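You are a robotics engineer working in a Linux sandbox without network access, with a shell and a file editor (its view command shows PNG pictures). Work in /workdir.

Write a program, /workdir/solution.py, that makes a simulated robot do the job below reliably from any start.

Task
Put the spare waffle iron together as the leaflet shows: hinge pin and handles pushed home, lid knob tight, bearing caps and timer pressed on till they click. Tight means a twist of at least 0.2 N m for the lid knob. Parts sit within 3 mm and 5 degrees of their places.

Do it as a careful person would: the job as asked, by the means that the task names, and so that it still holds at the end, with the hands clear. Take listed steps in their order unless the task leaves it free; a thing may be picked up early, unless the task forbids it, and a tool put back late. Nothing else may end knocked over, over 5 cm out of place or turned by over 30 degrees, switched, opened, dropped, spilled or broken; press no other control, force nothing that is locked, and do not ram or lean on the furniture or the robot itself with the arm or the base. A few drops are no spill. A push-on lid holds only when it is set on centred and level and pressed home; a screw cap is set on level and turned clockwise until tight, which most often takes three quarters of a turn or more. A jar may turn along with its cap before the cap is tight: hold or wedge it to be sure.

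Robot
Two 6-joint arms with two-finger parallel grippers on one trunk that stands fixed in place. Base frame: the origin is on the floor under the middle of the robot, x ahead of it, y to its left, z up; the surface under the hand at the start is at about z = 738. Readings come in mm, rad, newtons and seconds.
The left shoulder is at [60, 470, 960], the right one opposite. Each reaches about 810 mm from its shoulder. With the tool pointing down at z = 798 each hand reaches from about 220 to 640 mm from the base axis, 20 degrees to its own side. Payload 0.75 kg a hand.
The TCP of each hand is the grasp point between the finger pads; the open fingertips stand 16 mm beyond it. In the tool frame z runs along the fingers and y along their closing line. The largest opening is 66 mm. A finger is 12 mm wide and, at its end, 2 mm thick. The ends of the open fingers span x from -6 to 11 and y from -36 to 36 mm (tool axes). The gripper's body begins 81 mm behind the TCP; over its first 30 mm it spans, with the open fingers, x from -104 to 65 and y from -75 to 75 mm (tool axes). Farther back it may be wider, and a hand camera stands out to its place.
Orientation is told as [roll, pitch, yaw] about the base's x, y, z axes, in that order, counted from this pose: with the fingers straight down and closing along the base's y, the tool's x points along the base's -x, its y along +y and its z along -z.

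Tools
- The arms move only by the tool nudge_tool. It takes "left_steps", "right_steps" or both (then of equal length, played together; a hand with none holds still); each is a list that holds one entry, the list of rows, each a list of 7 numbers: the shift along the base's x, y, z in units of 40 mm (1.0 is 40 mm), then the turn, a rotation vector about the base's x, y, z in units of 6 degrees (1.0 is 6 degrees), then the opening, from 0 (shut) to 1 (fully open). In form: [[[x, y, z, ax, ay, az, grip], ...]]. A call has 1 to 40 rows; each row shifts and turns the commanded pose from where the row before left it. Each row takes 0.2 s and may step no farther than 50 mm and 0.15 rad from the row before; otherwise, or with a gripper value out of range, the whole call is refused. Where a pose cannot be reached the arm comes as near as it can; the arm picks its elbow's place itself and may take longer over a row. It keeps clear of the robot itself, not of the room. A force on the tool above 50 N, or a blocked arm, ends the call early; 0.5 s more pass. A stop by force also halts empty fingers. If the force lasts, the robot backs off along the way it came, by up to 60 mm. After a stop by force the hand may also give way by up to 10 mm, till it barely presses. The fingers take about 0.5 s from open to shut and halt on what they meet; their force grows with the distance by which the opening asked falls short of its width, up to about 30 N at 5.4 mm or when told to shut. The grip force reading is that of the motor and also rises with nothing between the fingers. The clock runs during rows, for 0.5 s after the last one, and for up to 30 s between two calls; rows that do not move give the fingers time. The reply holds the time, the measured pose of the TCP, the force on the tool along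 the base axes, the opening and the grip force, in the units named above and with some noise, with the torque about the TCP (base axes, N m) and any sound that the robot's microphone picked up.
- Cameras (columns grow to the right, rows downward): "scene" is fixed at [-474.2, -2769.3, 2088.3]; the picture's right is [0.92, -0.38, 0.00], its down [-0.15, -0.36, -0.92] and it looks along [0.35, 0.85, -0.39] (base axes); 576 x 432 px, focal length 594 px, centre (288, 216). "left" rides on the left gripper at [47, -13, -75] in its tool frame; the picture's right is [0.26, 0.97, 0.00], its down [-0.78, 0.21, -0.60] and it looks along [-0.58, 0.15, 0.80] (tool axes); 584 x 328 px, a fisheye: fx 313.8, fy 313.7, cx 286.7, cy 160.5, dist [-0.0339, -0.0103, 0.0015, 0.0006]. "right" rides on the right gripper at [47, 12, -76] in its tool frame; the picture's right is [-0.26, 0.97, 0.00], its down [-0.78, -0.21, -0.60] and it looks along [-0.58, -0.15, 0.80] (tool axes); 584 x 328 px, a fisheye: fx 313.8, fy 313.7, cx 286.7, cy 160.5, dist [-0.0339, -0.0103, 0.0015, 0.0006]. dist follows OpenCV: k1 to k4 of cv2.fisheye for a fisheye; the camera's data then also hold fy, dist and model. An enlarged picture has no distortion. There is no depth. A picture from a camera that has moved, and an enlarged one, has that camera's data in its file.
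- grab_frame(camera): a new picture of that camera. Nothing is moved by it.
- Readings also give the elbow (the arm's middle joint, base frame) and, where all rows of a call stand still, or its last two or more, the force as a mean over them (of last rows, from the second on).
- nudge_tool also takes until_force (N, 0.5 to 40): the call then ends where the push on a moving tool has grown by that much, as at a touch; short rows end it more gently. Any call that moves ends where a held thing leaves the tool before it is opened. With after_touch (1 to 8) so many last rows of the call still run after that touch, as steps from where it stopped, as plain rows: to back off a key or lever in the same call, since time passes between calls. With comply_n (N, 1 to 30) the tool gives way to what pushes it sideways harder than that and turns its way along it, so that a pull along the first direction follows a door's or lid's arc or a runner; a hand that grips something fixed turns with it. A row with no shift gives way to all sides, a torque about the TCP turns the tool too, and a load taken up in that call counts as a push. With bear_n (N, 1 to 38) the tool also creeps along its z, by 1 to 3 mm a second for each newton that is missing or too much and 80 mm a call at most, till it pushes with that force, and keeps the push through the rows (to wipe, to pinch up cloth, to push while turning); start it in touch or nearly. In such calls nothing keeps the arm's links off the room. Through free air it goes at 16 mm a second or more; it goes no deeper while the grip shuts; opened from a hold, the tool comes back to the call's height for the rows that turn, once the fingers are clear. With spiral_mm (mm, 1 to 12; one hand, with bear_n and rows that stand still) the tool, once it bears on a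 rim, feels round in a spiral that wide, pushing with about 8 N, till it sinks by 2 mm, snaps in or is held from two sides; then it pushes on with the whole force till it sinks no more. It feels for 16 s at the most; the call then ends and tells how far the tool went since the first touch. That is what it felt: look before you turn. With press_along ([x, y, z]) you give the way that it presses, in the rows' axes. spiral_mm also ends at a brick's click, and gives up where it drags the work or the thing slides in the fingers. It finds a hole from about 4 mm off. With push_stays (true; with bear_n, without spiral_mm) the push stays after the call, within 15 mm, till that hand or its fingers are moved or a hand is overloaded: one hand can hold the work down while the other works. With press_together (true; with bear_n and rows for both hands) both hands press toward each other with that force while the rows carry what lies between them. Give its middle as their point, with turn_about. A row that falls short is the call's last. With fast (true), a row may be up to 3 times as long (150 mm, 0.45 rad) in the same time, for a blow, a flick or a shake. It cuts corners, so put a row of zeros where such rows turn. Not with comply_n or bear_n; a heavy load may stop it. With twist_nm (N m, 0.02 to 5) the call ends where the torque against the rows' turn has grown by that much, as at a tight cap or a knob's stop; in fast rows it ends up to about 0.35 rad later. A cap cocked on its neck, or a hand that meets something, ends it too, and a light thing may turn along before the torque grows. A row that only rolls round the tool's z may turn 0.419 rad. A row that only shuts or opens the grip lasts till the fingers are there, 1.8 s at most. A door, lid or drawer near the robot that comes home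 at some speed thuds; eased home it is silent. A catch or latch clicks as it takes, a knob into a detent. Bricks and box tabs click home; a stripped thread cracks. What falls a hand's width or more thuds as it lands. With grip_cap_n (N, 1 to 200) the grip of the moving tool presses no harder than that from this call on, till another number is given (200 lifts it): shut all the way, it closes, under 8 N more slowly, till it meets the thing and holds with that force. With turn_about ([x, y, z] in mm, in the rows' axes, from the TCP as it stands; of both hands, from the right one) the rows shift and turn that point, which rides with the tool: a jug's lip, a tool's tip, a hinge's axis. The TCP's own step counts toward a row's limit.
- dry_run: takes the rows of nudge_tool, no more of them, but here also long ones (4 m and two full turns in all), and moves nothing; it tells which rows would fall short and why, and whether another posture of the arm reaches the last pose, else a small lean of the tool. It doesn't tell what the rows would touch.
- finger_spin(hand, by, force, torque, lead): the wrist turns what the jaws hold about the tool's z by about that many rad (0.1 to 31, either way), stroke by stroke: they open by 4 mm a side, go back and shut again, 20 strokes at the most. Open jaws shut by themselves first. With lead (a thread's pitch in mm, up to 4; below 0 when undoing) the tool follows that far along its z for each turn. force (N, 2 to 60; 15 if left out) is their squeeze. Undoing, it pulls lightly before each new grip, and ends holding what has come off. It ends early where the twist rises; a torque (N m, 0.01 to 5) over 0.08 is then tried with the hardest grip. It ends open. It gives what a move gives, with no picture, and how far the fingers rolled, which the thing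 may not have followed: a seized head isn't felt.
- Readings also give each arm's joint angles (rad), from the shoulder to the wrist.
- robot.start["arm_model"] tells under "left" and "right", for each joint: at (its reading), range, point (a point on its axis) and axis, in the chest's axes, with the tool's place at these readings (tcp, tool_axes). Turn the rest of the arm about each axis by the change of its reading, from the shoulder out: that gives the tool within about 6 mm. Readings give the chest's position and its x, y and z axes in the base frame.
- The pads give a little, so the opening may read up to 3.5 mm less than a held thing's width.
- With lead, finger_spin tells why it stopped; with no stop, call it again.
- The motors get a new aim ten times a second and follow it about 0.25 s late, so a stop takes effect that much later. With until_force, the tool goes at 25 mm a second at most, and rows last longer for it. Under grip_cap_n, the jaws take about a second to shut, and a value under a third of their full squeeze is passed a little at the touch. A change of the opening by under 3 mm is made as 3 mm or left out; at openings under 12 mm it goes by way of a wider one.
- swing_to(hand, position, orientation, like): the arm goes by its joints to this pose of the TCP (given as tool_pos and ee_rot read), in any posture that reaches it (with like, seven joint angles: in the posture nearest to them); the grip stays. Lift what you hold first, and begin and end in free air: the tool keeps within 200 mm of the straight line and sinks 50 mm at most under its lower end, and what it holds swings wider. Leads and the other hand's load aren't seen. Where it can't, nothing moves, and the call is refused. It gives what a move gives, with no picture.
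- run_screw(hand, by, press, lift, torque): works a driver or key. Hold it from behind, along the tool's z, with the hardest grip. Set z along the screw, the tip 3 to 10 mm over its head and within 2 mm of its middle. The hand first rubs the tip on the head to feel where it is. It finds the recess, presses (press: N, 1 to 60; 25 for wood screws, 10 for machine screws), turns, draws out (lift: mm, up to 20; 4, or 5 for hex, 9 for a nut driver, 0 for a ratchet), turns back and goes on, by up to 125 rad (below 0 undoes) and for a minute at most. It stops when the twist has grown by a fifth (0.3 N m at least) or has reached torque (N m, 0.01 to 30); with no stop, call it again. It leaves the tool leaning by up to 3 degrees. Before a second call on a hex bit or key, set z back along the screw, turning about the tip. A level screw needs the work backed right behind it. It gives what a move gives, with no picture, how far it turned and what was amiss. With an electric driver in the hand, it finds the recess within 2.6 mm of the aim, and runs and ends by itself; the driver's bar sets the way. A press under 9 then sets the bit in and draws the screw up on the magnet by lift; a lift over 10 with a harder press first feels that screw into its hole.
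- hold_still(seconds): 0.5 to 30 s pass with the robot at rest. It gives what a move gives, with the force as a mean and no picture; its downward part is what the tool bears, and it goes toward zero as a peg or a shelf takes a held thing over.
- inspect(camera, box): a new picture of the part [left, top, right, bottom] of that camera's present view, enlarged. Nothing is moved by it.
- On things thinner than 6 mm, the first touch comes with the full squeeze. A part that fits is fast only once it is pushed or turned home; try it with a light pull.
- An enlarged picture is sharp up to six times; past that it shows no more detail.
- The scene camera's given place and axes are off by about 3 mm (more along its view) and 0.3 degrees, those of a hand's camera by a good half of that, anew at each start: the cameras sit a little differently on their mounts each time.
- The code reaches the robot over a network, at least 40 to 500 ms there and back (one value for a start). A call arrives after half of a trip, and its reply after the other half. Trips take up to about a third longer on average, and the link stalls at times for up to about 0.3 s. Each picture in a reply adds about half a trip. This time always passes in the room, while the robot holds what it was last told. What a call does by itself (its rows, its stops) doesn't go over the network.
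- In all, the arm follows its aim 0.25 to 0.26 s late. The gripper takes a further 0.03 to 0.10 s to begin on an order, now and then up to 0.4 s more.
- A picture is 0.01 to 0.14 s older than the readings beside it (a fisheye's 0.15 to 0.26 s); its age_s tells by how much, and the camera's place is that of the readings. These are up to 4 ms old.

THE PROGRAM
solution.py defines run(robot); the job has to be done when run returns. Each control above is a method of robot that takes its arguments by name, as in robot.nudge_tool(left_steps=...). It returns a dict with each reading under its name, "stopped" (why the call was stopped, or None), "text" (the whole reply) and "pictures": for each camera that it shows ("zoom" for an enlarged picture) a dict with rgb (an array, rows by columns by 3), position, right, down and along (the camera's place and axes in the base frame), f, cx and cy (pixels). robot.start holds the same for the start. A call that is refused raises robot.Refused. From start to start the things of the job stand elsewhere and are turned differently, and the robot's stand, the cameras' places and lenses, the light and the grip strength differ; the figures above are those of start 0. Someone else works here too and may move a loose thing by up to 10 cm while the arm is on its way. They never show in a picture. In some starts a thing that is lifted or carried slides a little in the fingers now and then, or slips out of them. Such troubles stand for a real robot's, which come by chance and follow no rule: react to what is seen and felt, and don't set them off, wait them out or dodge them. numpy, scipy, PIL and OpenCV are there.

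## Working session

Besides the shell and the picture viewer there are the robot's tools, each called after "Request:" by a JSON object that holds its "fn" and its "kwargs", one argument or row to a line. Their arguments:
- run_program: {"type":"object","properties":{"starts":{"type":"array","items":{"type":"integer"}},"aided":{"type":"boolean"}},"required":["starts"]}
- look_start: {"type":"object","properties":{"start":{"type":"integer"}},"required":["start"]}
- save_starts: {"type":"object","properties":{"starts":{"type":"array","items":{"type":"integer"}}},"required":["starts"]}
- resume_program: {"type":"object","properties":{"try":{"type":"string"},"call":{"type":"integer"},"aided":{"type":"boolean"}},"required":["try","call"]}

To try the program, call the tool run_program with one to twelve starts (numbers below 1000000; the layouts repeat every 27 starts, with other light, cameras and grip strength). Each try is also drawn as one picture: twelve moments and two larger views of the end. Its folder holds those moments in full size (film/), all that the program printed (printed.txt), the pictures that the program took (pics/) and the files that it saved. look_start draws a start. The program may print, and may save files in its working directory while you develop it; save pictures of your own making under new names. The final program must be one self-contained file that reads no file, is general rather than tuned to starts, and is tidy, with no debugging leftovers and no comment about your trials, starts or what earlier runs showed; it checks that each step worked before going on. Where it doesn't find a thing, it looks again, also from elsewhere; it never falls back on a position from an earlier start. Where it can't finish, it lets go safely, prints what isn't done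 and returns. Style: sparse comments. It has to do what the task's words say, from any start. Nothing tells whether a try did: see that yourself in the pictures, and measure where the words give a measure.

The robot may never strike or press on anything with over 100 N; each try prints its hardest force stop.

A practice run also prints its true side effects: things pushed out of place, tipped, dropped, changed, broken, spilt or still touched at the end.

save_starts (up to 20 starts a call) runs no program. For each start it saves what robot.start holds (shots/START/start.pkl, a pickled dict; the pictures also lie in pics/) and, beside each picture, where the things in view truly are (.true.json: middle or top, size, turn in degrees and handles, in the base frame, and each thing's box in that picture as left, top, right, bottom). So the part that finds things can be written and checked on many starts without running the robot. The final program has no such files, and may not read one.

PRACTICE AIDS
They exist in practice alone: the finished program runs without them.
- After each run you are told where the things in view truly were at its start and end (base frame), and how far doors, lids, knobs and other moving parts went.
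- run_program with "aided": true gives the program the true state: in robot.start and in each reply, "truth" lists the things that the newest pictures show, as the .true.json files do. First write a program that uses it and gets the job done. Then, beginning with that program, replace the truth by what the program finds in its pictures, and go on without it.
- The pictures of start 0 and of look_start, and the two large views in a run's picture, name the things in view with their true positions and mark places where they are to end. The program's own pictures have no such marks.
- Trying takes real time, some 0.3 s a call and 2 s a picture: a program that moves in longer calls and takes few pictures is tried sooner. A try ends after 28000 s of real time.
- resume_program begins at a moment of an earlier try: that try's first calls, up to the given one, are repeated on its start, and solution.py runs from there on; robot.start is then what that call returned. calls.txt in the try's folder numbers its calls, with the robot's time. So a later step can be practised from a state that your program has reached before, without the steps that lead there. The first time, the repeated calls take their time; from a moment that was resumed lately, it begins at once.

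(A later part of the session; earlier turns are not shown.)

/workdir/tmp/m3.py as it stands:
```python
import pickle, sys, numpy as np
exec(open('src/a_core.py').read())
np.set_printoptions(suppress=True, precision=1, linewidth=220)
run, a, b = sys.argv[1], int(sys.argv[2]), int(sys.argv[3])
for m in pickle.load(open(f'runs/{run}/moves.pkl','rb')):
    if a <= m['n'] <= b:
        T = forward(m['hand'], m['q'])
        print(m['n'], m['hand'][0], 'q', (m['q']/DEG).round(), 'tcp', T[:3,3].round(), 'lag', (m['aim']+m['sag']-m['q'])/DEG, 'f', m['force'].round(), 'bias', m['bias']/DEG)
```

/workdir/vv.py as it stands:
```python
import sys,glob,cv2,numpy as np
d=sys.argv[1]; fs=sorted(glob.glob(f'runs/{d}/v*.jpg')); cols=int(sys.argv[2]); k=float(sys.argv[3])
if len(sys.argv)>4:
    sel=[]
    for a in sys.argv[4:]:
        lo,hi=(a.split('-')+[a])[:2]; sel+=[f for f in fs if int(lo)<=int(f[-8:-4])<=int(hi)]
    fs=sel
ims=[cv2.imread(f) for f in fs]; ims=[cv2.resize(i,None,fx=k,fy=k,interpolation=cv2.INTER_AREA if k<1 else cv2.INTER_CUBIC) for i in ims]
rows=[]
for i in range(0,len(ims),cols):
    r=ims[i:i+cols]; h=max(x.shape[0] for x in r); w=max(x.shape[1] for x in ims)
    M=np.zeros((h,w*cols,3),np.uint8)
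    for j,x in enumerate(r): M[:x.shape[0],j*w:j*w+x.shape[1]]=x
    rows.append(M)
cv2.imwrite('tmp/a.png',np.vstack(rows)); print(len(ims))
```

Request:
{"fn": "run_program", "kwargs": {
  "starts": [3,4,5,8,11,13,14,15,16,17,18,19],
  "aided": true
}}

```text
start 3: the program ran to its end; ended at 2083 s after 1190 calls; force stops 0; side effects: none; picture: runs/046_start3/film.png
truly, at the start (base frame, mm): waffle iron frame middle [618.0, -188.0, 800.0], turned -90.0 degrees; drip pan middle [723.0, -656.0, 764.0], turned -155.0 degrees; bearing block middle [316.0, -112.0, 768.0], turned -37.0 degrees; bearing block middle [393.0, -385.0, 768.0], turned 3.0 degrees; iron housing middle [408.0, 216.0, 773.0], turned -91.0 degrees; eared waffle grid middle [636.0, 101.0, 761.0], turned -90.0 degrees; bossed waffle grid middle [674.0, 314.0, 777.0], turned 77.0 degrees; iron lid middle [388.0, -639.0, 771.0], turned -92.0 degrees; hinge pin middle [348.0, -264.0, 758.0], turned -71.0 degrees; iron handle middle [473.0, -294.0, 758.0], turned -78.0 degrees; iron handle middle [650.0, -466.0, 758.0], turned -37.0 degrees; bearing cap middle [447.0, -36.0, 766.0], turned -110.0 degrees; bearing cap middle [318.0, -356.0, 766.0], turned -24.0 degrees; lid knob middle [384.0, -97.0, 759.0], turned 172.0 degrees; clip-on timer middle [446.0, -193.0, 758.0], turned -122.0 degrees
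truly, at the end (base frame, mm): waffle iron frame middle [391.0, -136.0, 800.0], turned -94.0 degrees; drip pan middle [390.0, -136.0, 782.0], turned -94.0 degrees; bearing block middle [381.0, -286.0, 860.0], turned 86.0 degrees; iron housing middle [388.0, -176.0, 879.0], turned -94.0 degrees; eared waffle grid middle [392.0, -135.0, 871.0], turned -93.0 degrees; bossed waffle grid middle [391.0, -134.0, 906.0], turned 35.0 degrees; iron lid middle [387.0, -198.0, 907.0], turned -94.0 degrees; hinge pin middle [384.0, -18.0, 894.0], turned -94.0 degrees; iron handle middle [376.0, -356.0, 874.0], turned -94.0 degrees; iron handle middle [376.0, -356.0, 906.0], turned -94.0 degrees; bearing cap middle [400.0, 14.0, 871.0], turned 86.0 degrees; bearing cap middle [381.0, -286.0, 871.0], turned 86.0 degrees; lid knob middle [391.0, -134.0, 929.0], turned 143.0 degrees; clip-on timer middle [387.0, -193.0, 930.0], turned -94.0 degrees
truly, parts that move: high chair tray turns from 0 (shut) to 95 (open) degrees: -0 at the start, -0 to -0 on the way, -0 at the end

start 4: the program ran to its end; ended at 2259 s after 1279 calls; force stops 0; side effects: none; picture: runs/046_start4/film.png
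truly, at the start (base frame, mm): waffle iron frame middle [683.0, -225.0, 796.0], turned -90.0 degrees; drip pan middle [757.0, -643.0, 760.0], turned -39.0 degrees; bearing block middle [353.0, -309.0, 764.0], turned -163.0 degrees; bearing block middle [529.0, -113.0, 764.0], turned -139.0 degrees; iron housing middle [426.0, 138.0, 768.0], turned -91.0 degrees; eared waffle grid middle [683.0, 103.0, 756.0], turned -88.0 degrees; bossed waffle grid middle [717.0, 330.0, 773.0], turned 2.0 degrees; iron lid middle [444.0, -664.0, 767.0], turned -90.0 degrees; hinge pin middle [490.0, -237.0, 754.0], turned -53.0 degrees; iron handle middle [487.0, -331.0, 754.0], turned -112.0 degrees; iron handle middle [578.0, -451.0, 754.0], turned -80.0 degrees; bearing cap middle [336.0, -138.0, 762.0], turned 174.0 degrees; bearing cap middle [435.0, -149.0, 762.0], turned 49.0 degrees; lid knob middle [382.0, -382.0, 754.0], turned 176.0 degrees; clip-on timer middle [711.0, -449.0, 754.0], turned 13.0 degrees
truly, at the end (base frame, mm): waffle iron frame middle [416.0, -133.0, 796.0], turned -95.0 degrees; drip pan middle [414.0, -134.0, 778.0], turned -95.0 degrees; bearing block middle [402.0, -282.0, 856.0], turned 85.0 degrees; bearing block middle [430.0, 16.0, 856.0], turned -95.0 degrees; iron housing middle [413.0, -173.0, 874.0], turned -95.0 degrees; eared waffle grid middle [416.0, -131.0, 866.0], turned -95.0 degrees; bossed waffle grid middle [417.0, -131.0, 902.0], turned 142.0 degrees; iron lid middle [411.0, -194.0, 903.0], turned -95.0 degrees; hinge pin middle [414.0, -16.0, 889.0], turned -95.0 degrees; iron handle middle [396.0, -353.0, 870.0], turned -95.0 degrees; iron handle middle [398.0, -352.0, 901.0], turned -95.0 degrees; bearing cap middle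 [429.0, 16.0, 866.0], turned -95.0 degrees; bearing cap middle [402.0, -283.0, 866.0], turned 85.0 degrees; lid knob middle [417.0, -131.0, 925.0], turned -6.0 degrees; clip-on timer middle [412.0, -190.0, 925.0], turned -95.0 degrees
truly, parts that move: high chair tray turns from 0 (shut) to 95 (open) degrees: -0 at the start, -0 to -0 on the way, -0 at the end

start 5: the program ran to its end; ended at 2334 s after 1335 calls; force stops 0; side effects: none; picture: runs/046_start5/film.png
truly, at the start (base frame, mm): waffle iron frame middle [685.0, -141.0, 798.0], turned -92.0 degrees; drip pan middle [765.0, -563.0, 762.0], turned -6.0 degrees; bearing block middle [357.0, -62.0, 766.0], turned -157.0 degrees; bearing block middle [444.0, -127.0, 766.0], turned -57.0 degrees; iron housing middle [442.0, 226.0, 770.0], turned -93.0 degrees; eared waffle grid middle [694.0, 146.0, 758.0], turned -90.0 degrees; bossed waffle grid middle [755.0, 370.0, 775.0], turned -108.0 degrees; iron lid middle [437.0, -549.0, 769.0], turned -90.0 degrees; hinge pin middle [369.0, -215.0, 756.0], turned 131.0 degrees; iron handle middle [525.0, -297.0, 756.0], turned -90.0 degrees; iron handle middle [592.0, -437.0, 756.0], turned 3.0 degrees; bearing cap middle [455.0, -61.0, 764.0], turned 82.0 degrees; bearing cap middle [367.0, -131.0, 764.0], turned -114.0 degrees; lid knob middle [442.0, -187.0, 756.0], turned 5.0 degrees; clip-on timer middle [730.0, -376.0, 756.0], turned -122.0 degrees
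truly, at the end (base frame, mm): waffle iron frame middle [439.0, -128.0, 798.0], turned -92.0 degrees; drip pan middle [438.0, -129.0, 780.0], turned 88.0 degrees; bearing block middle [433.0, -278.0, 858.0], turned 88.0 degrees; iron housing middle [437.0, -169.0, 876.0], turned -92.0 degrees; eared waffle grid middle [440.0, -128.0, 868.0], turned -92.0 degrees; bossed waffle grid middle [439.0, -128.0, 904.0], turned 179.0 degrees; iron lid middle [436.0, -190.0, 905.0], turned -92.0 degrees; hinge pin middle [431.0, -11.0, 891.0], turned -92.0 degrees; iron handle middle [430.0, -349.0, 872.0], turned -92.0 degrees; iron handle middle [430.0, -348.0, 903.0], turned -92.0 degrees; bearing cap middle [433.0, -278.0, 868.0], turned 88.0 degrees; bearing cap middle [445.0, 22.0, 868.0], turned 89.0 degrees; lid knob middle [439.0, -128.0, 927.0], turned 5.0 degrees; clip-on timer middle [437.0, -185.0, 927.0], turned -92.0 degrees
truly, parts that move: high chair tray turns from 0 (shut) to 95 (open) degrees: -0 at the start, -0 to -0 on the way, -0 at the end

start 8: the program ran to its end; ended at 2166 s after 1144 calls; force stops 0; side effects: none; picture: runs/046_start8/film.png
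truly, at the start (base frame, mm): waffle iron frame middle [596.0, -124.0, 799.0], turned -95.0 degrees; drip pan middle [593.0, -562.0, 763.0], turned 85.0 degrees; bearing block middle [434.0, 21.0, 767.0], turned -16.0 degrees; bearing block middle [539.0, -391.0, 767.0], turned -44.0 degrees; iron housing middle [393.0, 274.0, 772.0], turned -93.0 degrees; eared waffle grid middle [634.0, 157.0, 760.0], turned -98.0 degrees; bossed waffle grid middle [762.0, 362.0, 776.0], turned -1.0 degrees; iron lid middle [369.0, -483.0, 770.0], turned -93.0 degrees; hinge pin middle [297.0, -215.0, 757.0], turned -74.0 degrees; iron handle middle [422.0, -241.0, 757.0], turned 26.0 degrees; iron handle middle [645.0, -434.0, 757.0], turned 174.0 degrees; bearing cap middle [320.0, -35.0, 765.0], turned 77.0 degrees; bearing cap middle [359.0, -147.0, 765.0], turned 33.0 degrees; lid knob middle [449.0, -45.0, 758.0], turned 159.0 degrees; clip-on timer middle [436.0, -150.0, 757.0], turned -24.0 degrees
truly, at the end (base frame, mm): waffle iron frame middle [363.0, -127.0, 799.0], turned -94.0 degrees; drip pan middle [362.0, -128.0, 781.0], turned 86.0 degrees; bearing block middle [353.0, -277.0, 859.0], turned 86.0 degrees; iron housing middle [360.0, -169.0, 878.0], turned -94.0 degrees; eared waffle grid middle [362.0, -128.0, 870.0], turned -95.0 degrees; iron lid middle [356.0, -190.0, 906.0], turned -95.0 degrees; hinge pin middle [357.0, -11.0, 893.0], turned -85.0 degrees; iron handle middle [347.0, -349.0, 873.0], turned -94.0 degrees; iron handle middle [645.0, -434.0, 757.0], turned 174.0 degrees; bearing cap middle [353.0, -276.0, 870.0], turned -94.0 degrees; bearing cap middle [373.0, 23.0, 870.0], turned 86.0 degrees; lid knob middle [361.0, -129.0, 928.0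], turned 145.0 degrees; clip-on timer middle [318.0, -594.0, 757.0], turned 76.0 degrees
truly, parts that move: high chair tray turns from 0 (shut) to 95 (open) degrees: -0 at the start, -0 to -0 on the way, -0 at the end

start 11: the program ran to its end; ended at 2510 s after 1366 calls; force stops 0; side effects: none; picture: runs/046_start11/film.png
truly, at the start (base frame, mm): waffle iron frame middle [592.0, -108.0, 789.0], turned -97.0 degrees; drip pan middle [651.0, -575.0, 753.0], turned -82.0 degrees; bearing block middle [302.0, -20.0, 757.0], turned 62.0 degrees; bearing block middle [358.0, 30.0, 757.0], turned -86.0 degrees; iron housing middle [389.0, 272.0, 761.0], turned -95.0 degrees; eared waffle grid middle [658.0, 192.0, 749.0], turned -97.0 degrees; bossed waffle grid middle [679.0, 437.0, 766.0], turned 131.0 degrees; iron lid middle [333.0, -494.0, 760.0], turned -99.0 degrees; hinge pin middle [556.0, -383.0, 747.0], turned -90.0 degrees; iron handle middle [425.0, -146.0, 747.0], turned -123.0 degrees; iron handle middle [441.0, 6.0, 747.0], turned 128.0 degrees; bearing cap middle [352.0, -181.0, 755.0], turned -166.0 degrees; bearing cap middle [284.0, -104.0, 755.0], turned 87.0 degrees; lid knob middle [434.0, -250.0, 747.0], turned -80.0 degrees; clip-on timer middle [367.0, -246.0, 747.0], turned -11.0 degrees
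truly, at the end (base frame, mm): waffle iron frame middle [346.0, -121.0, 789.0], turned -99.0 degrees; drip pan middle [347.0, -121.0, 771.0], turned 81.0 degrees; bearing block middle [324.0, -270.0, 849.0], turned 81.0 degrees; iron housing middle [341.0, -161.0, 867.0], turned -99.0 degrees; eared waffle grid middle [347.0, -120.0, 859.0], turned -98.0 degrees; bossed waffle grid middle [347.0, -120.0, 894.0], turned 99.0 degrees; iron lid middle [337.0, -182.0, 895.0], turned -99.0 degrees; hinge pin middle [351.0, -4.0, 882.0], turned -98.0 degrees; iron handle middle [313.0, -339.0, 862.0], turned -99.0 degrees; iron handle middle [313.0, -338.0, 894.0], turned -99.0 degrees; bearing cap middle [369.0, 27.0, 859.0], turned 81.0 degrees; bearing cap middle [323.0, -270.0, 859.0], turned 81.0 degrees; lid knob middle [347.0, -120.0, 918.0], turned -90.0 degrees; clip-on timer middle [337.0, -177.0, 918.0], turned -99.0 degrees
truly, parts that move: high chair tray turns from 0 (shut) to 95 (open) degrees: -0 at the start, -0 to -0 on the way, -0 at the end

start 13: the program ran to its end; ended at 2695 s after 1233 calls; force stops 0; side effects: none; picture: runs/046_start13/film.png
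truly, at the start (base frame, mm): waffle iron frame middle [633.0, -177.0, 790.0], turned -85.0 degrees; drip pan middle [763.0, -588.0, 754.0], turned -129.0 degrees; bearing block middle [305.0, -209.0, 758.0], turned -22.0 degrees; bearing block middle [373.0, -333.0, 758.0], turned -60.0 degrees; iron housing middle [369.0, 228.0, 762.0], turned -86.0 degrees; eared waffle grid middle [611.0, 140.0, 750.0], turned -84.0 degrees; bossed waffle grid middle [661.0, 380.0, 767.0], turned -31.0 degrees; iron lid middle [443.0, -563.0, 761.0], turned -82.0 degrees; hinge pin middle [308.0, -316.0, 748.0], turned 160.0 degrees; iron handle middle [406.0, -257.0, 748.0], turned -178.0 degrees; iron handle middle [592.0, -545.0, 748.0], turned 104.0 degrees; bearing cap middle [316.0, -142.0, 756.0], turned 10.0 degrees; bearing cap middle [388.0, -58.0, 756.0], turned 62.0 degrees; lid knob middle [474.0, -69.0, 748.0], turned -22.0 degrees; clip-on timer middle [442.0, -328.0, 748.0], turned 156.0 degrees
truly, at the end (base frame, mm): waffle iron frame middle [370.0, -135.0, 790.0], turned -86.0 degrees; drip pan middle [371.0, -135.0, 772.0], turned -86.0 degrees; bearing block middle [361.0, 15.0, 850.0], turned -86.0 degrees; iron housing middle [373.0, -175.0, 868.0], turned -86.0 degrees; eared waffle grid middle [370.0, -134.0, 860.0], turned -86.0 degrees; bossed waffle grid middle [371.0, -134.0, 896.0], turned -63.0 degrees; iron lid middle [374.0, -197.0, 897.0], turned -86.0 degrees; hinge pin middle [350.0, -20.0, 883.0], turned -87.0 degrees; iron handle middle [385.0, -355.0, 864.0], turned -86.0 degrees; iron handle middle [384.0, -355.0, 895.0], turned -86.0 degrees; bearing cap middle [380.0, -285.0, 860.0], turned 94.0 degrees; bearing cap middle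 [361.0, 14.0, 860.0], turned -86.0 degrees; lid knob middle [371.0, -134.0, 919.0], turned -12.0 degrees; clip-on timer middle [374.0, -192.0, 919.0], turned -86.0 degrees
truly, parts that move: high chair tray turns from 0 (shut) to 95 (open) degrees: -0 at the start, -0 to -0 on the way, -0 at the end

start 14: the program ran to its end; ended at 2434 s after 1270 calls; force stops 0; side effects: none; picture: runs/046_start14/film.png
truly, at the start (base frame, mm): waffle iron frame middle [562.0, -203.0, 787.0], turned -97.0 degrees; drip pan middle [676.0, -688.0, 751.0], turned -101.0 degrees; bearing block middle [422.0, -158.0, 755.0], turned 1.0 degrees; bearing block middle [417.0, -86.0, 755.0], turned 68.0 degrees; iron housing middle [370.0, 194.0, 760.0], turned -95.0 degrees; eared waffle grid middle [596.0, 79.0, 748.0], turned -96.0 degrees; bossed waffle grid middle [667.0, 306.0, 764.0], turned 24.0 degrees; iron lid middle [292.0, -599.0, 758.0], turned -92.0 degrees; hinge pin middle [286.0, -304.0, 745.0], turned 102.0 degrees; iron handle middle [392.0, -350.0, 745.0], turned -68.0 degrees; iron handle middle [558.0, -476.0, 745.0], turned -73.0 degrees; bearing cap middle [347.0, -110.0, 753.0], turned -72.0 degrees; bearing cap middle [282.0, -64.0, 753.0], turned 158.0 degrees; lid knob middle [250.0, -214.0, 746.0], turned -148.0 degrees; clip-on timer middle [351.0, -235.0, 745.0], turned -64.0 degrees
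truly, at the end (base frame, mm): waffle iron frame middle [348.0, -130.0, 787.0], turned -100.0 degrees; drip pan middle [347.0, -130.0, 769.0], turned 80.0 degrees; bearing block middle [322.0, -278.0, 847.0], turned -100.0 degrees; iron housing middle [341.0, -170.0, 866.0], turned -100.0 degrees; eared waffle grid middle [348.0, -129.0, 858.0], turned -100.0 degrees; bossed waffle grid middle [348.0, -128.0, 893.0], turned -30.0 degrees; iron lid middle [337.0, -190.0, 894.0], turned -100.0 degrees; hinge pin middle [355.0, -13.0, 881.0], turned -99.0 degrees; iron handle middle [310.0, -347.0, 861.0], turned -100.0 degrees; iron handle middle [310.0, -346.0, 893.0], turned -100.0 degrees; bearing cap middle [322.0, -278.0, 858.0], turned -99.0 degrees; bearing cap middle [373.0, 17.0, 858.0], turned -100.0 degrees; lid knob middle [348.0, -128.0, 917.0], turned -148.0 degrees; clip-on timer middle [338.0, -186.0, 916.0], turned -100.0 degrees
truly, parts that move: high chair tray turns from 0 (shut) to 95 (open) degrees: -0 at the start, -0 to -0 on the way, -0 at the end

start 15: the program ran to its end; ended at 2711 s after 1249 calls; force stops 0; side effects: none; picture: runs/046_start15/film.png
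truly, at the start (base frame, mm): waffle iron frame middle [599.0, -188.0, 802.0], turned -92.0 degrees; drip pan middle [612.0, -657.0, 766.0], turned 86.0 degrees; bearing block middle [346.0, -79.0, 770.0], turned 35.0 degrees; bearing block middle [415.0, -76.0, 770.0], turned -136.0 degrees; iron housing middle [388.0, 190.0, 774.0], turned -92.0 degrees; eared waffle grid middle [630.0, 132.0, 762.0], turned -91.0 degrees; bossed waffle grid middle [695.0, 332.0, 779.0], turned -88.0 degrees; iron lid middle [367.0, -593.0, 773.0], turned -92.0 degrees; hinge pin middle [434.0, -179.0, 760.0], turned -155.0 degrees; iron handle middle [446.0, -328.0, 760.0], turned -84.0 degrees; iron handle middle [522.0, -450.0, 760.0], turned -85.0 degrees; bearing cap middle [297.0, -162.0, 768.0], turned -23.0 degrees; bearing cap middle [366.0, -326.0, 768.0], turned 15.0 degrees; lid knob middle [367.0, -217.0, 760.0], turned 160.0 degrees; clip-on timer middle [293.0, -316.0, 760.0], turned -162.0 degrees
truly, at the end (base frame, mm): waffle iron frame middle [371.0, -136.0, 802.0], turned -94.0 degrees; drip pan middle [372.0, -137.0, 784.0], turned -94.0 degrees; bearing block middle [361.0, -285.0, 862.0], turned -94.0 degrees; iron housing middle [369.0, -176.0, 880.0], turned -94.0 degrees; eared waffle grid middle [372.0, -134.0, 872.0], turned -94.0 degrees; bossed waffle grid middle [371.0, -134.0, 907.0], turned -143.0 degrees; iron lid middle [366.0, -197.0, 908.0], turned -94.0 degrees; hinge pin middle [366.0, -18.0, 895.0], turned -94.0 degrees; iron handle middle [354.0, -355.0, 907.0], turned -94.0 degrees; iron handle middle [356.0, -356.0, 875.0], turned -94.0 degrees; bearing cap middle [381.0, 14.0, 872.0], turned 86.0 degrees; bearing cap middle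 [361.0, -286.0, 872.0], turned 86.0 degrees; lid knob middle [371.0, -134.0, 931.0], turned 139.0 degrees; clip-on timer middle [367.0, -192.0, 930.0], turned -94.0 degrees
truly, parts that move: high chair tray turns from 0 (shut) to 95 (open) degrees: -0 at the start, -0 to -0 on the way, -0 at the end

start 16: the program ran to its end; ended at 1945 s after 853 calls; force stops 0; side effects: iron grid high on the floor; picture: runs/046_start16/film.png
truly, at the start (base frame, mm): waffle iron frame middle [616.0, -162.0, 799.0], turned -94.0 degrees; drip pan middle [598.0, -672.0, 763.0], turned -3.0 degrees; bearing block middle [408.0, -106.0, 767.0], turned 27.0 degrees; bearing block middle [337.0, -53.0, 767.0], turned -94.0 degrees; iron housing middle [391.0, 234.0, 771.0], turned -96.0 degrees; eared waffle grid middle [636.0, 134.0, 759.0], turned -93.0 degrees; bossed waffle grid middle [756.0, 351.0, 776.0], turned 146.0 degrees; iron lid middle [350.0, -552.0, 770.0], turned -92.0 degrees; hinge pin middle [434.0, -305.0, 757.0], turned -112.0 degrees; iron handle middle [507.0, -428.0, 757.0], turned -63.0 degrees; iron handle middle [664.0, -429.0, 757.0], turned 78.0 degrees; bearing cap middle [325.0, -242.0, 765.0], turned 76.0 degrees; bearing cap middle [340.0, -106.0, 765.0], turned -103.0 degrees; lid knob middle [311.0, -162.0, 757.0], turned -68.0 degrees; clip-on timer middle [386.0, -179.0, 757.0], turned 143.0 degrees
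truly, at the end (base frame, mm): waffle iron frame middle [373.0, -131.0, 799.0], turned -94.0 degrees; drip pan middle [373.0, -130.0, 781.0], turned 86.0 degrees; bearing block middle [362.0, -280.0, 859.0], turned -94.0 degrees; iron housing middle [371.0, -170.0, 877.0], turned -94.0 degrees; eared waffle grid middle [375.0, -129.0, 869.0], turned -94.0 degrees; bossed waffle grid middle [679.0, 581.0, 34.0], turned -161.0 degrees; iron lid middle [350.0, -552.0, 770.0], turned -92.0 degrees; hinge pin middle [525.0, -504.0, 757.0], turned -91.0 degrees; iron handle middle [357.0, -350.0, 873.0], turned -94.0 degrees; iron handle middle [664.0, -429.0, 757.0], turned 78.0 degrees; bearing cap middle [362.0, -280.0, 869.0], turned 85.0 degrees; bearing cap middle [385.0, 19.0, 869.0], turned 86.0 degrees; lid knob middle [443.0, -377.0, 757.0], turned -115.0 degrees; clip-on timer middle [425.0, -626.0, 757.0], turned 146.0 degrees
truly, parts that move: high chair tray turns from 0 (shut) to 95 (open) degrees: -0 at the start, -0 to -0 on the way, -0 at the end

start 17: the program ran to its end; ended at 2172 s after 1201 calls; force stops 0; side effects: none; picture: runs/046_start17/film.png
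truly, at the start (base frame, mm): waffle iron frame middle [630.0, -215.0, 793.0], turned -89.0 degrees; drip pan middle [704.0, -694.0, 757.0], turned 119.0 degrees; bearing block middle [378.0, -106.0, 761.0], turned -138.0 degrees; bearing block middle [425.0, -229.0, 761.0], turned 94.0 degrees; iron housing middle [363.0, 165.0, 766.0], turned -86.0 degrees; eared waffle grid middle [617.0, 94.0, 754.0], turned -86.0 degrees; bossed waffle grid middle [688.0, 318.0, 770.0], turned 93.0 degrees; iron lid middle [441.0, -627.0, 764.0], turned -83.0 degrees; hinge pin middle [295.0, -229.0, 751.0], turned 173.0 degrees; iron handle middle [436.0, -340.0, 751.0], turned -78.0 degrees; iron handle middle [735.0, -517.0, 751.0], turned -169.0 degrees; bearing cap middle [458.0, -95.0, 759.0], turned -76.0 degrees; bearing cap middle [361.0, -220.0, 759.0], turned -116.0 degrees; lid knob middle [448.0, -159.0, 752.0], turned -20.0 degrees; clip-on timer middle [595.0, -491.0, 751.0], turned -56.0 degrees
truly, at the end (base frame, mm): waffle iron frame middle [359.0, -135.0, 793.0], turned -92.0 degrees; drip pan middle [359.0, -134.0, 775.0], turned 88.0 degrees; bearing block middle [354.0, -284.0, 853.0], turned 88.0 degrees; bearing block middle [365.0, 16.0, 853.0], turned 88.0 degrees; iron housing middle [358.0, -174.0, 872.0], turned -92.0 degrees; eared waffle grid middle [360.0, -133.0, 864.0], turned -92.0 degrees; bossed waffle grid middle [359.0, -132.0, 899.0], turned 36.0 degrees; iron lid middle [356.0, -196.0, 900.0], turned -92.0 degrees; hinge pin middle [350.0, -17.0, 887.0], turned -92.0 degrees; iron handle middle [352.0, -354.0, 867.0], turned -92.0 degrees; iron handle middle [350.0, -354.0, 899.0], turned -92.0 degrees; bearing cap middle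 [354.0, -284.0, 864.0], turned -92.0 degrees; bearing cap middle [365.0, 15.0, 864.0], turned 88.0 degrees; lid knob middle [359.0, -132.0, 923.0], turned -158.0 degrees; clip-on timer middle [357.0, -191.0, 922.0], turned -92.0 degrees
truly, parts that move: high chair tray turns from 0 (shut) to 95 (open) degrees: -0 at the start, -0 to -0 on the way, -0 at the end

start 18: the program ran to its end; ended at 2233 s after 1243 calls; force stops 0; side effects: none; picture: runs/046_start18/film.png
truly, at the start (base frame, mm): waffle iron frame middle [599.0, -189.0, 785.0], turned -95.0 degrees; drip pan middle [669.0, -645.0, 749.0], turned -51.0 degrees; bearing block middle [437.0, -125.0, 753.0], turned -71.0 degrees; bearing block middle [383.0, -76.0, 753.0], turned -163.0 degrees; iron housing middle [380.0, 204.0, 758.0], turned -94.0 degrees; eared waffle grid middle [621.0, 95.0, 746.0], turned -96.0 degrees; bossed waffle grid middle [696.0, 302.0, 762.0], turned -8.0 degrees; iron lid middle [359.0, -578.0, 756.0], turned -92.0 degrees; hinge pin middle [400.0, -207.0, 743.0], turned -51.0 degrees; iron handle middle [270.0, -289.0, 743.0], turned -43.0 degrees; iron handle middle [532.0, -427.0, 743.0], turned 164.0 degrees; bearing cap middle [352.0, -319.0, 751.0], turned -11.0 degrees; bearing cap middle [306.0, -73.0, 751.0], turned 163.0 degrees; lid knob middle [310.0, -142.0, 744.0], turned -134.0 degrees; clip-on timer middle [424.0, -303.0, 743.0], turned -154.0 degrees
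truly, at the end (base frame, mm): waffle iron frame middle [344.0, -131.0, 785.0], turned -98.0 degrees; drip pan middle [344.0, -131.0, 767.0], turned 82.0 degrees; bearing block middle [322.0, -279.0, 845.0], turned -98.0 degrees; iron housing middle [339.0, -170.0, 863.0], turned -98.0 degrees; eared waffle grid middle [344.0, -129.0, 855.0], turned -98.0 degrees; iron lid middle [335.0, -191.0, 892.0], turned -99.0 degrees; hinge pin middle [349.0, -13.0, 879.0], turned -98.0 degrees; iron handle middle [311.0, -347.0, 890.0], turned -99.0 degrees; iron handle middle [313.0, -349.0, 859.0], turned -98.0 degrees; bearing cap middle [322.0, -279.0, 855.0], turned 82.0 degrees; bearing cap middle [366.0, 18.0, 855.0], turned -99.0 degrees; lid knob middle [344.0, -129.0, 914.0], turned 172.0 degrees; clip-on timer middle [335.0, -186.0, 914.0], turned -99.0 degrees
truly, parts that move: high chair tray turns from 0 (shut) to 95 (open) degrees: -0 at the start, -0 to -0 on the way, -0 at the end

start 19: the program ran to its end; ended at 2598 s after 1358 calls; force stops 0; side effects: none; picture: runs/046_start19/film.png
truly, at the start (base frame, mm): waffle iron frame middle [680.0, -195.0, 796.0], turned -86.0 degrees; drip pan middle [760.0, -642.0, 760.0], turned -115.0 degrees; bearing block middle [437.0, -152.0, 764.0], turned 159.0 degrees; bearing block middle [476.0, -312.0, 764.0], turned 89.0 degrees; iron housing middle [407.0, 137.0, 769.0], turned -84.0 degrees; eared waffle grid middle [665.0, 93.0, 757.0], turned -88.0 degrees; bossed waffle grid middle [733.0, 333.0, 773.0], turned -69.0 degrees; iron lid middle [480.0, -598.0, 767.0], turned -89.0 degrees; hinge pin middle [645.0, -455.0, 754.0], turned -28.0 degrees; iron handle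 middle [548.0, -303.0, 754.0], turned -95.0 degrees; iron handle middle [509.0, -215.0, 754.0], turned -153.0 degrees; bearing cap middle [531.0, -126.0, 762.0], turned 4.0 degrees; bearing cap middle [405.0, -277.0, 762.0], turned 162.0 degrees; lid knob middle [486.0, -363.0, 755.0], turned -97.0 degrees; clip-on timer middle [755.0, -457.0, 754.0], turned -169.0 degrees
truly, at the end (base frame, mm): waffle iron frame middle [422.0, -140.0, 796.0], turned -89.0 degrees; drip pan middle [421.0, -141.0, 778.0], turned -89.0 degrees; bearing block middle [419.0, 10.0, 856.0], turned 91.0 degrees; iron housing middle [422.0, -180.0, 874.0], turned -89.0 degrees; eared waffle grid middle [422.0, -138.0, 866.0], turned -89.0 degrees; bossed waffle grid middle [422.0, -138.0, 902.0], turned -117.0 degrees; iron lid middle [423.0, -201.0, 903.0], turned -89.0 degrees; hinge pin middle [406.0, -23.0, 890.0], turned -89.0 degrees; iron handle middle [426.0, -360.0, 870.0], turned -89.0 degrees; iron handle middle [426.0, -360.0, 901.0], turned -89.0 degrees; bearing cap middle [419.0, 10.0, 866.0], turned -89.0 degrees; bearing cap middle [424.0, -290.0, 866.0], turned -89.0 degrees; lid knob middle [422.0, -138.0, 925.0], turned -76.0 degrees; clip-on timer middle [423.0, -197.0, 925.0], turned -89.0 degrees
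truly, parts that move: high chair tray turns from 0 (shut) to 95 (open) degrees: -0 at the start, -0 to -0 on the way, -0 at the end
```

```bash
cd /workdir; for s in 3 4 5 8 11 13 14 15 16 17 18 19; do echo "== $s"; grep -E "^(TROUBLE|LOST|FINISHED|FAILED)" runs/046_start$s/out.txt | cut -c1-170 | sed 's/<lambda> do_step//'; done
```

```text
== 3
LOST c373 bearing block
TROUBLE c373 Trouble('the bearing block is not where it was') |  fit_block plug_in install fetch take take reach_for sight
FINISHED
== 4
LOST c60 drip pan
LOST c184 hinge pin
TROUBLE c184 Trouble('the hinge pin is not where it was') | prepare park shift_to take take reach_for sight
TROUBLE c735 Trouble('the eared grid slipped out') |  fit_eared stage_eared slide glide send send
FINISHED
== 5
LOST c71 drip pan
LOST c96 drip pan
TROUBLE c347 Trouble('the drip pan is too far out to be lifted') |  fit_pan lay_on install fetch take take lift slide_nearer
TROUBLE c857 Trouble('the bossed grid is too far out to be lifted') |  fit_bossed reach_across take take lift slide_nearer
FINISHED
== 8
TROUBLE c805 Trouble('the bossed grid is too far out to be lifted') |  fit_bossed reach_across take take lift slide_nearer
TROUBLE c939 Trouble('the hinge pin slipped out') |  fit_pin plug_in install line_up make_way travel send send
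LOST c939 hinge pin
TROUBLE c1121 Trouble('the timer slipped out') |  fit_clip plug_in install line_up make_way travel send send
LOST c1121 timer
TROUBLE c1134 Trouble('no way to stand the timer up') |  fit_clip plug_in install fetch stand_up
TROUBLE c1136 Trouble('no way to stand the timer up') |  fit_clip plug_in install fetch stand_up
TROUBLE c1138 Trouble('no way to stand the timer up') |  fit_clip plug_in install fetch stand_up
TROUBLE c1140 Trouble('no way to stand the timer up') |  fit_clip plug_in install fetch stand_up
TROUBLE c1142 Trouble('no way to stand the timer up') |  fit_clip plug_in install fetch stand_up
FAILED
== 11
LOST c192 bearing cap
TROUBLE c192 Trouble('the bearing cap is not where it was') | prepare park shift_to take take reach_for sight
LOST c649 timer
FINISHED
== 13
FINISHED
== 14
FINISHED
== 15
LOST c66 lid
TROUBLE c762 Trouble('the eared grid slipped out') |  fit_eared bring_by_both lower_by_both carry send send
TROUBLE c891 Trouble('the hinge pin slipped out') |  fit_pin plug_in install line_up make_way travel send send
LOST c891 hinge pin
FINISHED
== 16
TROUBLE c747 Trouble('the bossed grid is too far out to be lifted') |  fit_bossed reach_across take take lift slide_nearer
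LOST c752 bossed grid
TROUBLE c752 Trouble('the bossed grid is not where it was') |  fit_bossed reach_across take take reach_for sight
TROUBLE c852 Missing('not found: bossed grid') | survey
FAILED
== 17
LOST c70 hinge pin
TROUBLE c740 Trouble('the hands do not both get at the eared grid') |  fit_eared bring_by_both
FINISHED
== 18
LOST c61 hinge pin
TROUBLE c191 Trouble('the fingers missed the hinge pin') | prepare park shift_to take take grasp
LOST c193 hinge pin
TROUBLE c193 Trouble('the hinge pin is not where it was') | prepare park shift_to take take reach_for sight
FINISHED
== 19
LOST c301 frame
TROUBLE c301 Trouble('the frame is not where it was') | prepare bring_frame pull_frame sight
TROUBLE c1236 Trouble('no way to move the handle') |  fit_handle install fetch relay shift_to
FINISHED
```

```bash
cd /workdir && sed -n '/attempt done=8/,/c752 Trouble/p' runs/046_start16/out.txt | cut -c1-190 | grep -v "^    v.* \(lid\|handle\|timer\|frame\|drip\|bearing\|housing\|eared\)"; python tmp/m3.py 046_start16 732 752; ls runs/046_start16/v07[3-5]*; rm -f tmp/a.png; python vv.py 046_start16 2 1 $(ls runs/046_start16/v07[3-5]* | sed 's/.*v0//;s/.jpg//' | awk '$1>=731 && $1<=752' | tail -4)
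```

```text
#### attempt done=8 bossed grid c734 t1610 cpu171
## saved s8 734
== take bossed grid left c735 r 701 tilt 40 slant 0
    v737 l bossed grid   ok  m0.82 n197 s 2.1 d(-0.6 0.3 0.9 | -0.0 -0.2 -0.2) err [-2.55 -2.85 -0.26] -0.0
      adv c741 l F0.0 left 0.1 off (0.2 -1.5 0.6 | -0.0 0.1 -0.1) w42.0 f[-18.   3.   4.] dq[-0.1  0.6  1.  -0.1 -0.9  0.3]
   !! call 746 nudge_tool {'heard': 'thud'}
TROUBLE c747 Trouble('the bossed grid is too far out to be lifted') | <lambda> do_step fit_bossed reach_across take take lift slide_nearer
== take bossed grid left c750 r 628 tilt 30 slant 0
    v752 l bossed grid   BAD m0.20 n197 s 2.7 d(3.4 0.6 -0.3 | -0.1 0.0 3.4) err [  8.98 -66.45 793.76] -0.0
    v752 l bossed grid   BAD m0.25 n199 s 9.8 d(19.9 -18.2 -0.2 | -0.0 -0.0 1.1) err [  8.98 -66.45 793.76] -0.0
    v752 l bossed grid   BAD m0.22 n198 s 6.8 d(25.4 -21.9 -0.3 | -0.2 0.1 -7.9) err [  8.98 -66.45 793.76] -0.0
LOST c752 bossed grid
TROUBLE c752 Trouble('the bossed grid is not where it was') | <lambda> do_step fit_bossed reach_across take take reach_for sight
732 r q [ 77.  10. 110. -39.  62.  92.] tcp [ 251. -119.  933.] lag [ 0.1 -0.6  0.  -0.2 -0.   0.2] f [ 1.  2. -7.] bias [ 0.2 -0.2 -0.4  0.7 -0.1  0.1]
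735 r q [  1. -25. 120.  -3.  86.  -4.] tcp [ 281. -479. 1029.] lag [-0.7 -0.5  0.7  0.1 -0.3 -0.7] f [8. 0. 2.] bias [ 0.  -0.  -0.3  0.3  0.  -0.2]
736 l q [  9.  49.  66.   8.  23. -15.] tcp [719. 356. 830.] lag [ 0.2  0.6  0.7 -0.  -0.8  0.1] f [-13.   2.   3.] bias [-0.   0.2 -0.4 -0.2  0.2  0.2]
738 l q [  9.  54.  61.   7.  24. -14.] tcp [733. 350. 812.] lag [ 0.2  0.8  0.4  0.3 -0.7 -0.2] f [-16.   3.   3.] bias [-0.2  0.2 -0.7  0.   0.7  0.1]
739 l q [  9.  55.  59.   7.  24. -14.] tcp [735. 350. 807.] lag [ 0.2  0.8  0.5  0.8 -0.5 -0.6] f [-16.   3.   3.] bias [-0.1  0.  -0.8 -0.3  0.8  0.2]
740 l q [ 10.  60.  53.   7.  26. -14.] tcp [747. 344. 789.] lag [ 0.1  0.8  0.5 -0.1 -0.6  0.3] f [-15.   2.   4.] bias [-0.1  0.  -0.8 -0.7  0.7  0.5]
741 l q [ 10.  62.  50.   7.  27. -13.] tcp [751. 344. 786.] lag [-0.1  0.6  1.  -0.1 -0.9  0.3] f [-18.   3.   4.] bias [-0.1  0.1 -0.8 -0.   0.7 -0.1]
742 l q [ 10.  62.  50.   6.  27. -12.] tcp [751. 344. 785.] lag [-0.1  0.5  1.   0.1 -0.9  0. ] f [-12.   2.   4.] bias [-0.1  0.1 -0.8 -0.   0.7 -0.1]
743 l q [ -8.  48.  78.  41.  21. -60.] tcp [685. 516. 783.] lag [-1.2 -0.7  0.9  1.2 -0.2 -2. ] f [13. -0. -7.] bias [-0.1  0.1 -0.8 -0.   0.7 -0.1]
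744 l q [ -8.  49.  78.  40.  21. -59.] tcp [685. 516. 782.] lag [-0.1 -0.2  1.1  1.  -0.7 -1.2] f [ 6.  0. -1.] bias [-0.1  0.1 -0.8 -0.   0.7 -0.1]
745 l q [-10.  48.  78.  40.  21. -58.] tcp [683. 533. 783.] lag [ 1.5  0.   1.   1.7 -0.8 -1.5] f [ 1.  2. -3.] bias [-0.1  0.1 -0.8 -0.   0.7 -0.1]
746 l q [-11.  43.  84.  40.  21. -60.] tcp [663. 537. 804.] lag [-0.2 -0.8  0.8  0.7 -0.3 -0.6] f [13.  2. -8.] bias [-0.1  0.1 -0.8 -0.   0.7 -0.1]
747 l q [-11.  38.  89.  41.  21. -61.] tcp [646. 539. 821.] lag [-0.3 -0.9  0.6  0.2 -0.1 -0.2] f [13.  2. -7.] bias [-0.1  0.1 -0.8 -0.   0.7 -0.1]
748 r q [ 62. -12. 105.  -3.  78.  39.] tcp [ 221. -186. 1054.] lag [-0.2  0.3  0.   0.  -0.3 -0. ] f [-3. -5. -2.] bias [ 0.6  0.1 -0.4  0.1  0.3  0.6]
750 r q [  0. -25. 120.  -3.  86.  -5.] tcp [ 283. -480. 1030.] lag [-0.3 -0.7  1.1 -0.2 -0.4 -0.1] f [7. 0. 1.] bias [ 0.3  0.1 -0.4  0.1  0.2  0.2]
751 l q [ -9.  41.  77.  18.  34. -38.] tcp [661. 526. 834.] lag [ 0.3  0.9  0.3 -0.  -0.6  0.3] f [-12.  -2.   2.] bias [ 0.2  0.1 -0.6 -0.1  0.2  0. ]
runs/046_start16/v0733.jpg
runs/046_start16/v0734.jpg
runs/046_start16/v0737.jpg
runs/046_start16/v0749.jpg
runs/046_start16/v0752.jpg
runs/046_start16/v0754.jpg
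runs/046_start16/v0756.jpg
runs/046_start16/v0758.jpg
4
```

View /workdir/tmp/a.png

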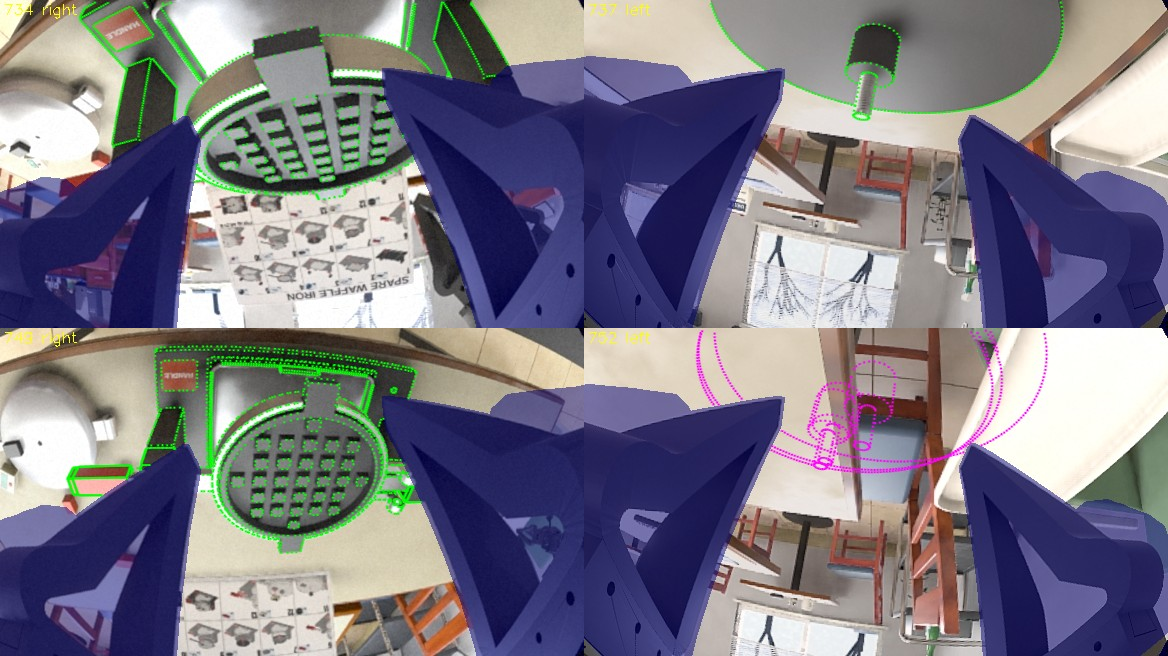

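```bash
cd /workdir && grep -h "left the tool" runs/046_start*/out.txt | cut -c1-110; python tmp/m3.py 046_start8 934 939 | cut -c1-90;  python tmp/m3.py 046_start8 1115 1121 | cut -c1-90; python tmp/m3.py 046_start15 886 891 | cut -c1-90; sed -n '/LOST c939/,/== take/p' runs/046_start8/out.txt | grep "pin" | cut -c1-200 | head -5; sed -n '/LOST c1121/,/TROUBLE c1134/p' runs/046_start8/out.txt | grep "timer" | cut -c1-220 | head -14;  sed -n '/LOST c891/,/== take/p' runs/046_start15/out.txt | grep "pin" | cut -c1-200 | head -5; ls runs/046_start8/v11[23]*
```

```text
   !! call 750 nudge_tool {'stopped': 'stopped in row 4 (left hand): the held thing left the tool; the command
   !! call 891 nudge_tool {'stopped': 'stopped in row 5 (right hand): the held thing left the tool; the comman
   !! call 730 nudge_tool {'stopped': 'stopped in row 8 (left hand): the held thing left the tool; the command
   !! call 939 nudge_tool {'stopped': 'stopped in row 6 (right hand): the held thing left the tool; the comman
   !! call 1121 nudge_tool {'stopped': 'stopped in row 6 (right hand): the held thing left the tool; the comma
934 r q [14. 36. 96.  0. 51. -7.] tcp [ 484. -363.  765.] lag [ 0.2  1.  -0.3 -0.4 -0.1  0
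935 r q [14. 36. 96.  0. 51. -7.] tcp [ 485. -363.  764.] lag [ 0.2  1.  -0.4 -0.4  0.   0
936 r q [14. 33. 96. -0. 55. -7.] tcp [ 481. -364.  791.] lag [ 0.2 -0.6 -0.6 -0.3  0.2  0
938 l q [ -2. -27. 122.   0.  85.  -5.] tcp [ 277.  479. 1029.] lag [-0.1 -0.   0.6  0.2 -
1115 r q [ -30.   13.  132.    0.   38. -111.] tcp [ 310. -612.  795.] lag [ 0.1  0.8  0.4
1116 r q [ -30.   16.  133.   -0.   33. -111.] tcp [ 309. -613.  773.] lag [ 0.3  0.9  0.1
1117 r q [ -30.   17.  133.   -0.   33. -111.] tcp [ 307. -611.  768.] lag [ 0.3  0.8 -0.6
1118 r q [ -29.   18.  133.   -1.   33. -111.] tcp [ 308. -611.  768.] lag [ 0.1  0.7 -0.5
1119 r q [ -29.   12.  132.   -1.   39. -110.] tcp [ 306. -609.  796.] lag [ 0.1 -0.6 -0.4
886 r q [ -3.  33. 102.   1.  46.  27.] tcp [ 483. -487.  770.] lag [-0.   0.7  0.6 -0.  -
887 r q [ -3.  33. 102.   1.  46.  27.] tcp [ 483. -487.  769.] lag [-0.   0.6  0.6 -0.1 -
888 r q [ -2.  29. 101.   0.  51.  27.] tcp [ 483. -487.  798.] lag [-0.1 -1.   0.2  0.1 -
890 l q [ -1. -26. 121.  -1.  85.  -2.] tcp [ 280.  478. 1029.] lag [-0.1 -0.1  0.3  0.1  
LOST c939 hinge pin
=== look right [ 514. -348.  756.] turn 0 c942 cpu 222 ['hinge pin']
      try v945 hinge pin     r0.75 GOOD m0.66 n202 s 0.4 tint 0.89 sh[1. 1. 1. 1.] f[0.55 0.77 0.62 0.72] at [ 422. -486.]  true hinge pin 8 mm 90 deg
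    v945 r hinge pin     ok  m0.66 n202 s 0.4 d(2.5 -0.9 0.1 | 0.0 -0.0 -4.9) err [ 7.53 -1.14 -0.55] 90.1
    v947 r hinge pin     ok  m0.64 n 74 s 2.3 d(0.2 -0.4 -0.0 | 0.0 -0.0 0.4) err [ 7.23 -1.   -0.52] 90.3
LOST c1121 timer
=== look right [ 310. -618.  757.] turn 0 c1124 cpu 252 ['timer']
      try v1127 timer         r0.39 no   m0.36 n234 s 0.8 tint 0.78 sh[0.8 1.  1.  1. ] f[0.44 0.48 0.21 0.56] at [ 634. -784.]  true handle 350 mm 156 deg
      try v1127 timer         r0.39 no   m0.36 n235 s 0.7 tint 0.78 sh[1.   1.   0.81 1.  ] f[0.22 0.42 0.45 0.56] at [ 634. -784.]  true handle 350 mm -27 deg
      try v1128 timer         r0.41 no   m0.38 n259 s 0.3 tint 0.73 sh[1. 1. 1. 1.] f[0.45 0.41 0.36 0.57] at [ 563. -777.]  true timer 306 mm 90 deg
      try v1128 timer         r0.41 no   m0.38 n259 s 0.3 tint 0.73 sh[1. 1. 1. 1.] f[0.35 0.48 0.38 0.56] at [ 563. -777.]  true timer 306 mm -74 deg
      try v1129 timer         r0.96 GOOD m0.84 n186 s 3.9 tint 0.69 sh[1. 1. 1. 1.] f[0.79 0.86 0.83 0.84] at [ 325. -595.]  true timer 7 mm 31 deg
      try v1129 timer         r0.96 GOOD m0.84 n186 s 3.9 tint 0.68 sh[1. 1. 1. 1.] f[0.83 0.88 0.78 0.84] at [ 325. -595.]  true timer 7 mm -148 deg
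    v1129 r timer         ok  m0.84 n186 s 3.9 d(-0.9 0.3 -0.7 | 0.0 0.1 0.1) err [ 6.68 -1.21 20.15] 12.6
    v1131 r timer         ok  m0.67 n 71 s 5.7 d(0.2 0.7 -0.2 | 0.0 0.0 -0.0) err [ 6.36 -1.21 20.14] 21.5
TROUBLE c1134 Trouble('no way to stand the timer up') | <lambda> do_step fit_clip plug_in install fetch stand_up
LOST c891 hinge pin
=== look right [ 508. -501.  759.] turn 0 c894 cpu 217 ['hinge pin']
      try v897 hinge pin     r0.65 GOOD m0.64 n205 s 1.5 tint 0.92 sh[1. 1. 1. 1.] f[0.54 0.51 0.64 0.54] at [ 536. -449.]  true hinge pin 1 mm -1 deg
    v897 r hinge pin     ok  m0.64 n205 s 1.5 d(0.6 -0.9 -0.2 | -0.0 0.0 -1.9) err [ 0.92 -0.04 -1.41] -0.8
    v899 r hinge pin     ok  m0.74 n 72 s 4.5 d(0.3 0.3 -0.1 | -0.0 -0.0 0.6) err [ 1.09 -0.19 -1.42] -0.6
runs/046_start8/v1120.jpg
runs/046_start8/v1124.jpg
runs/046_start8/v1126.jpg
runs/046_start8/v1127.jpg
runs/046_start8/v1128.jpg
runs/046_start8/v1129.jpg
runs/046_start8/v1131.jpg
runs/046_start8/v1136.jpg
runs/046_start8/v1138.jpg
```

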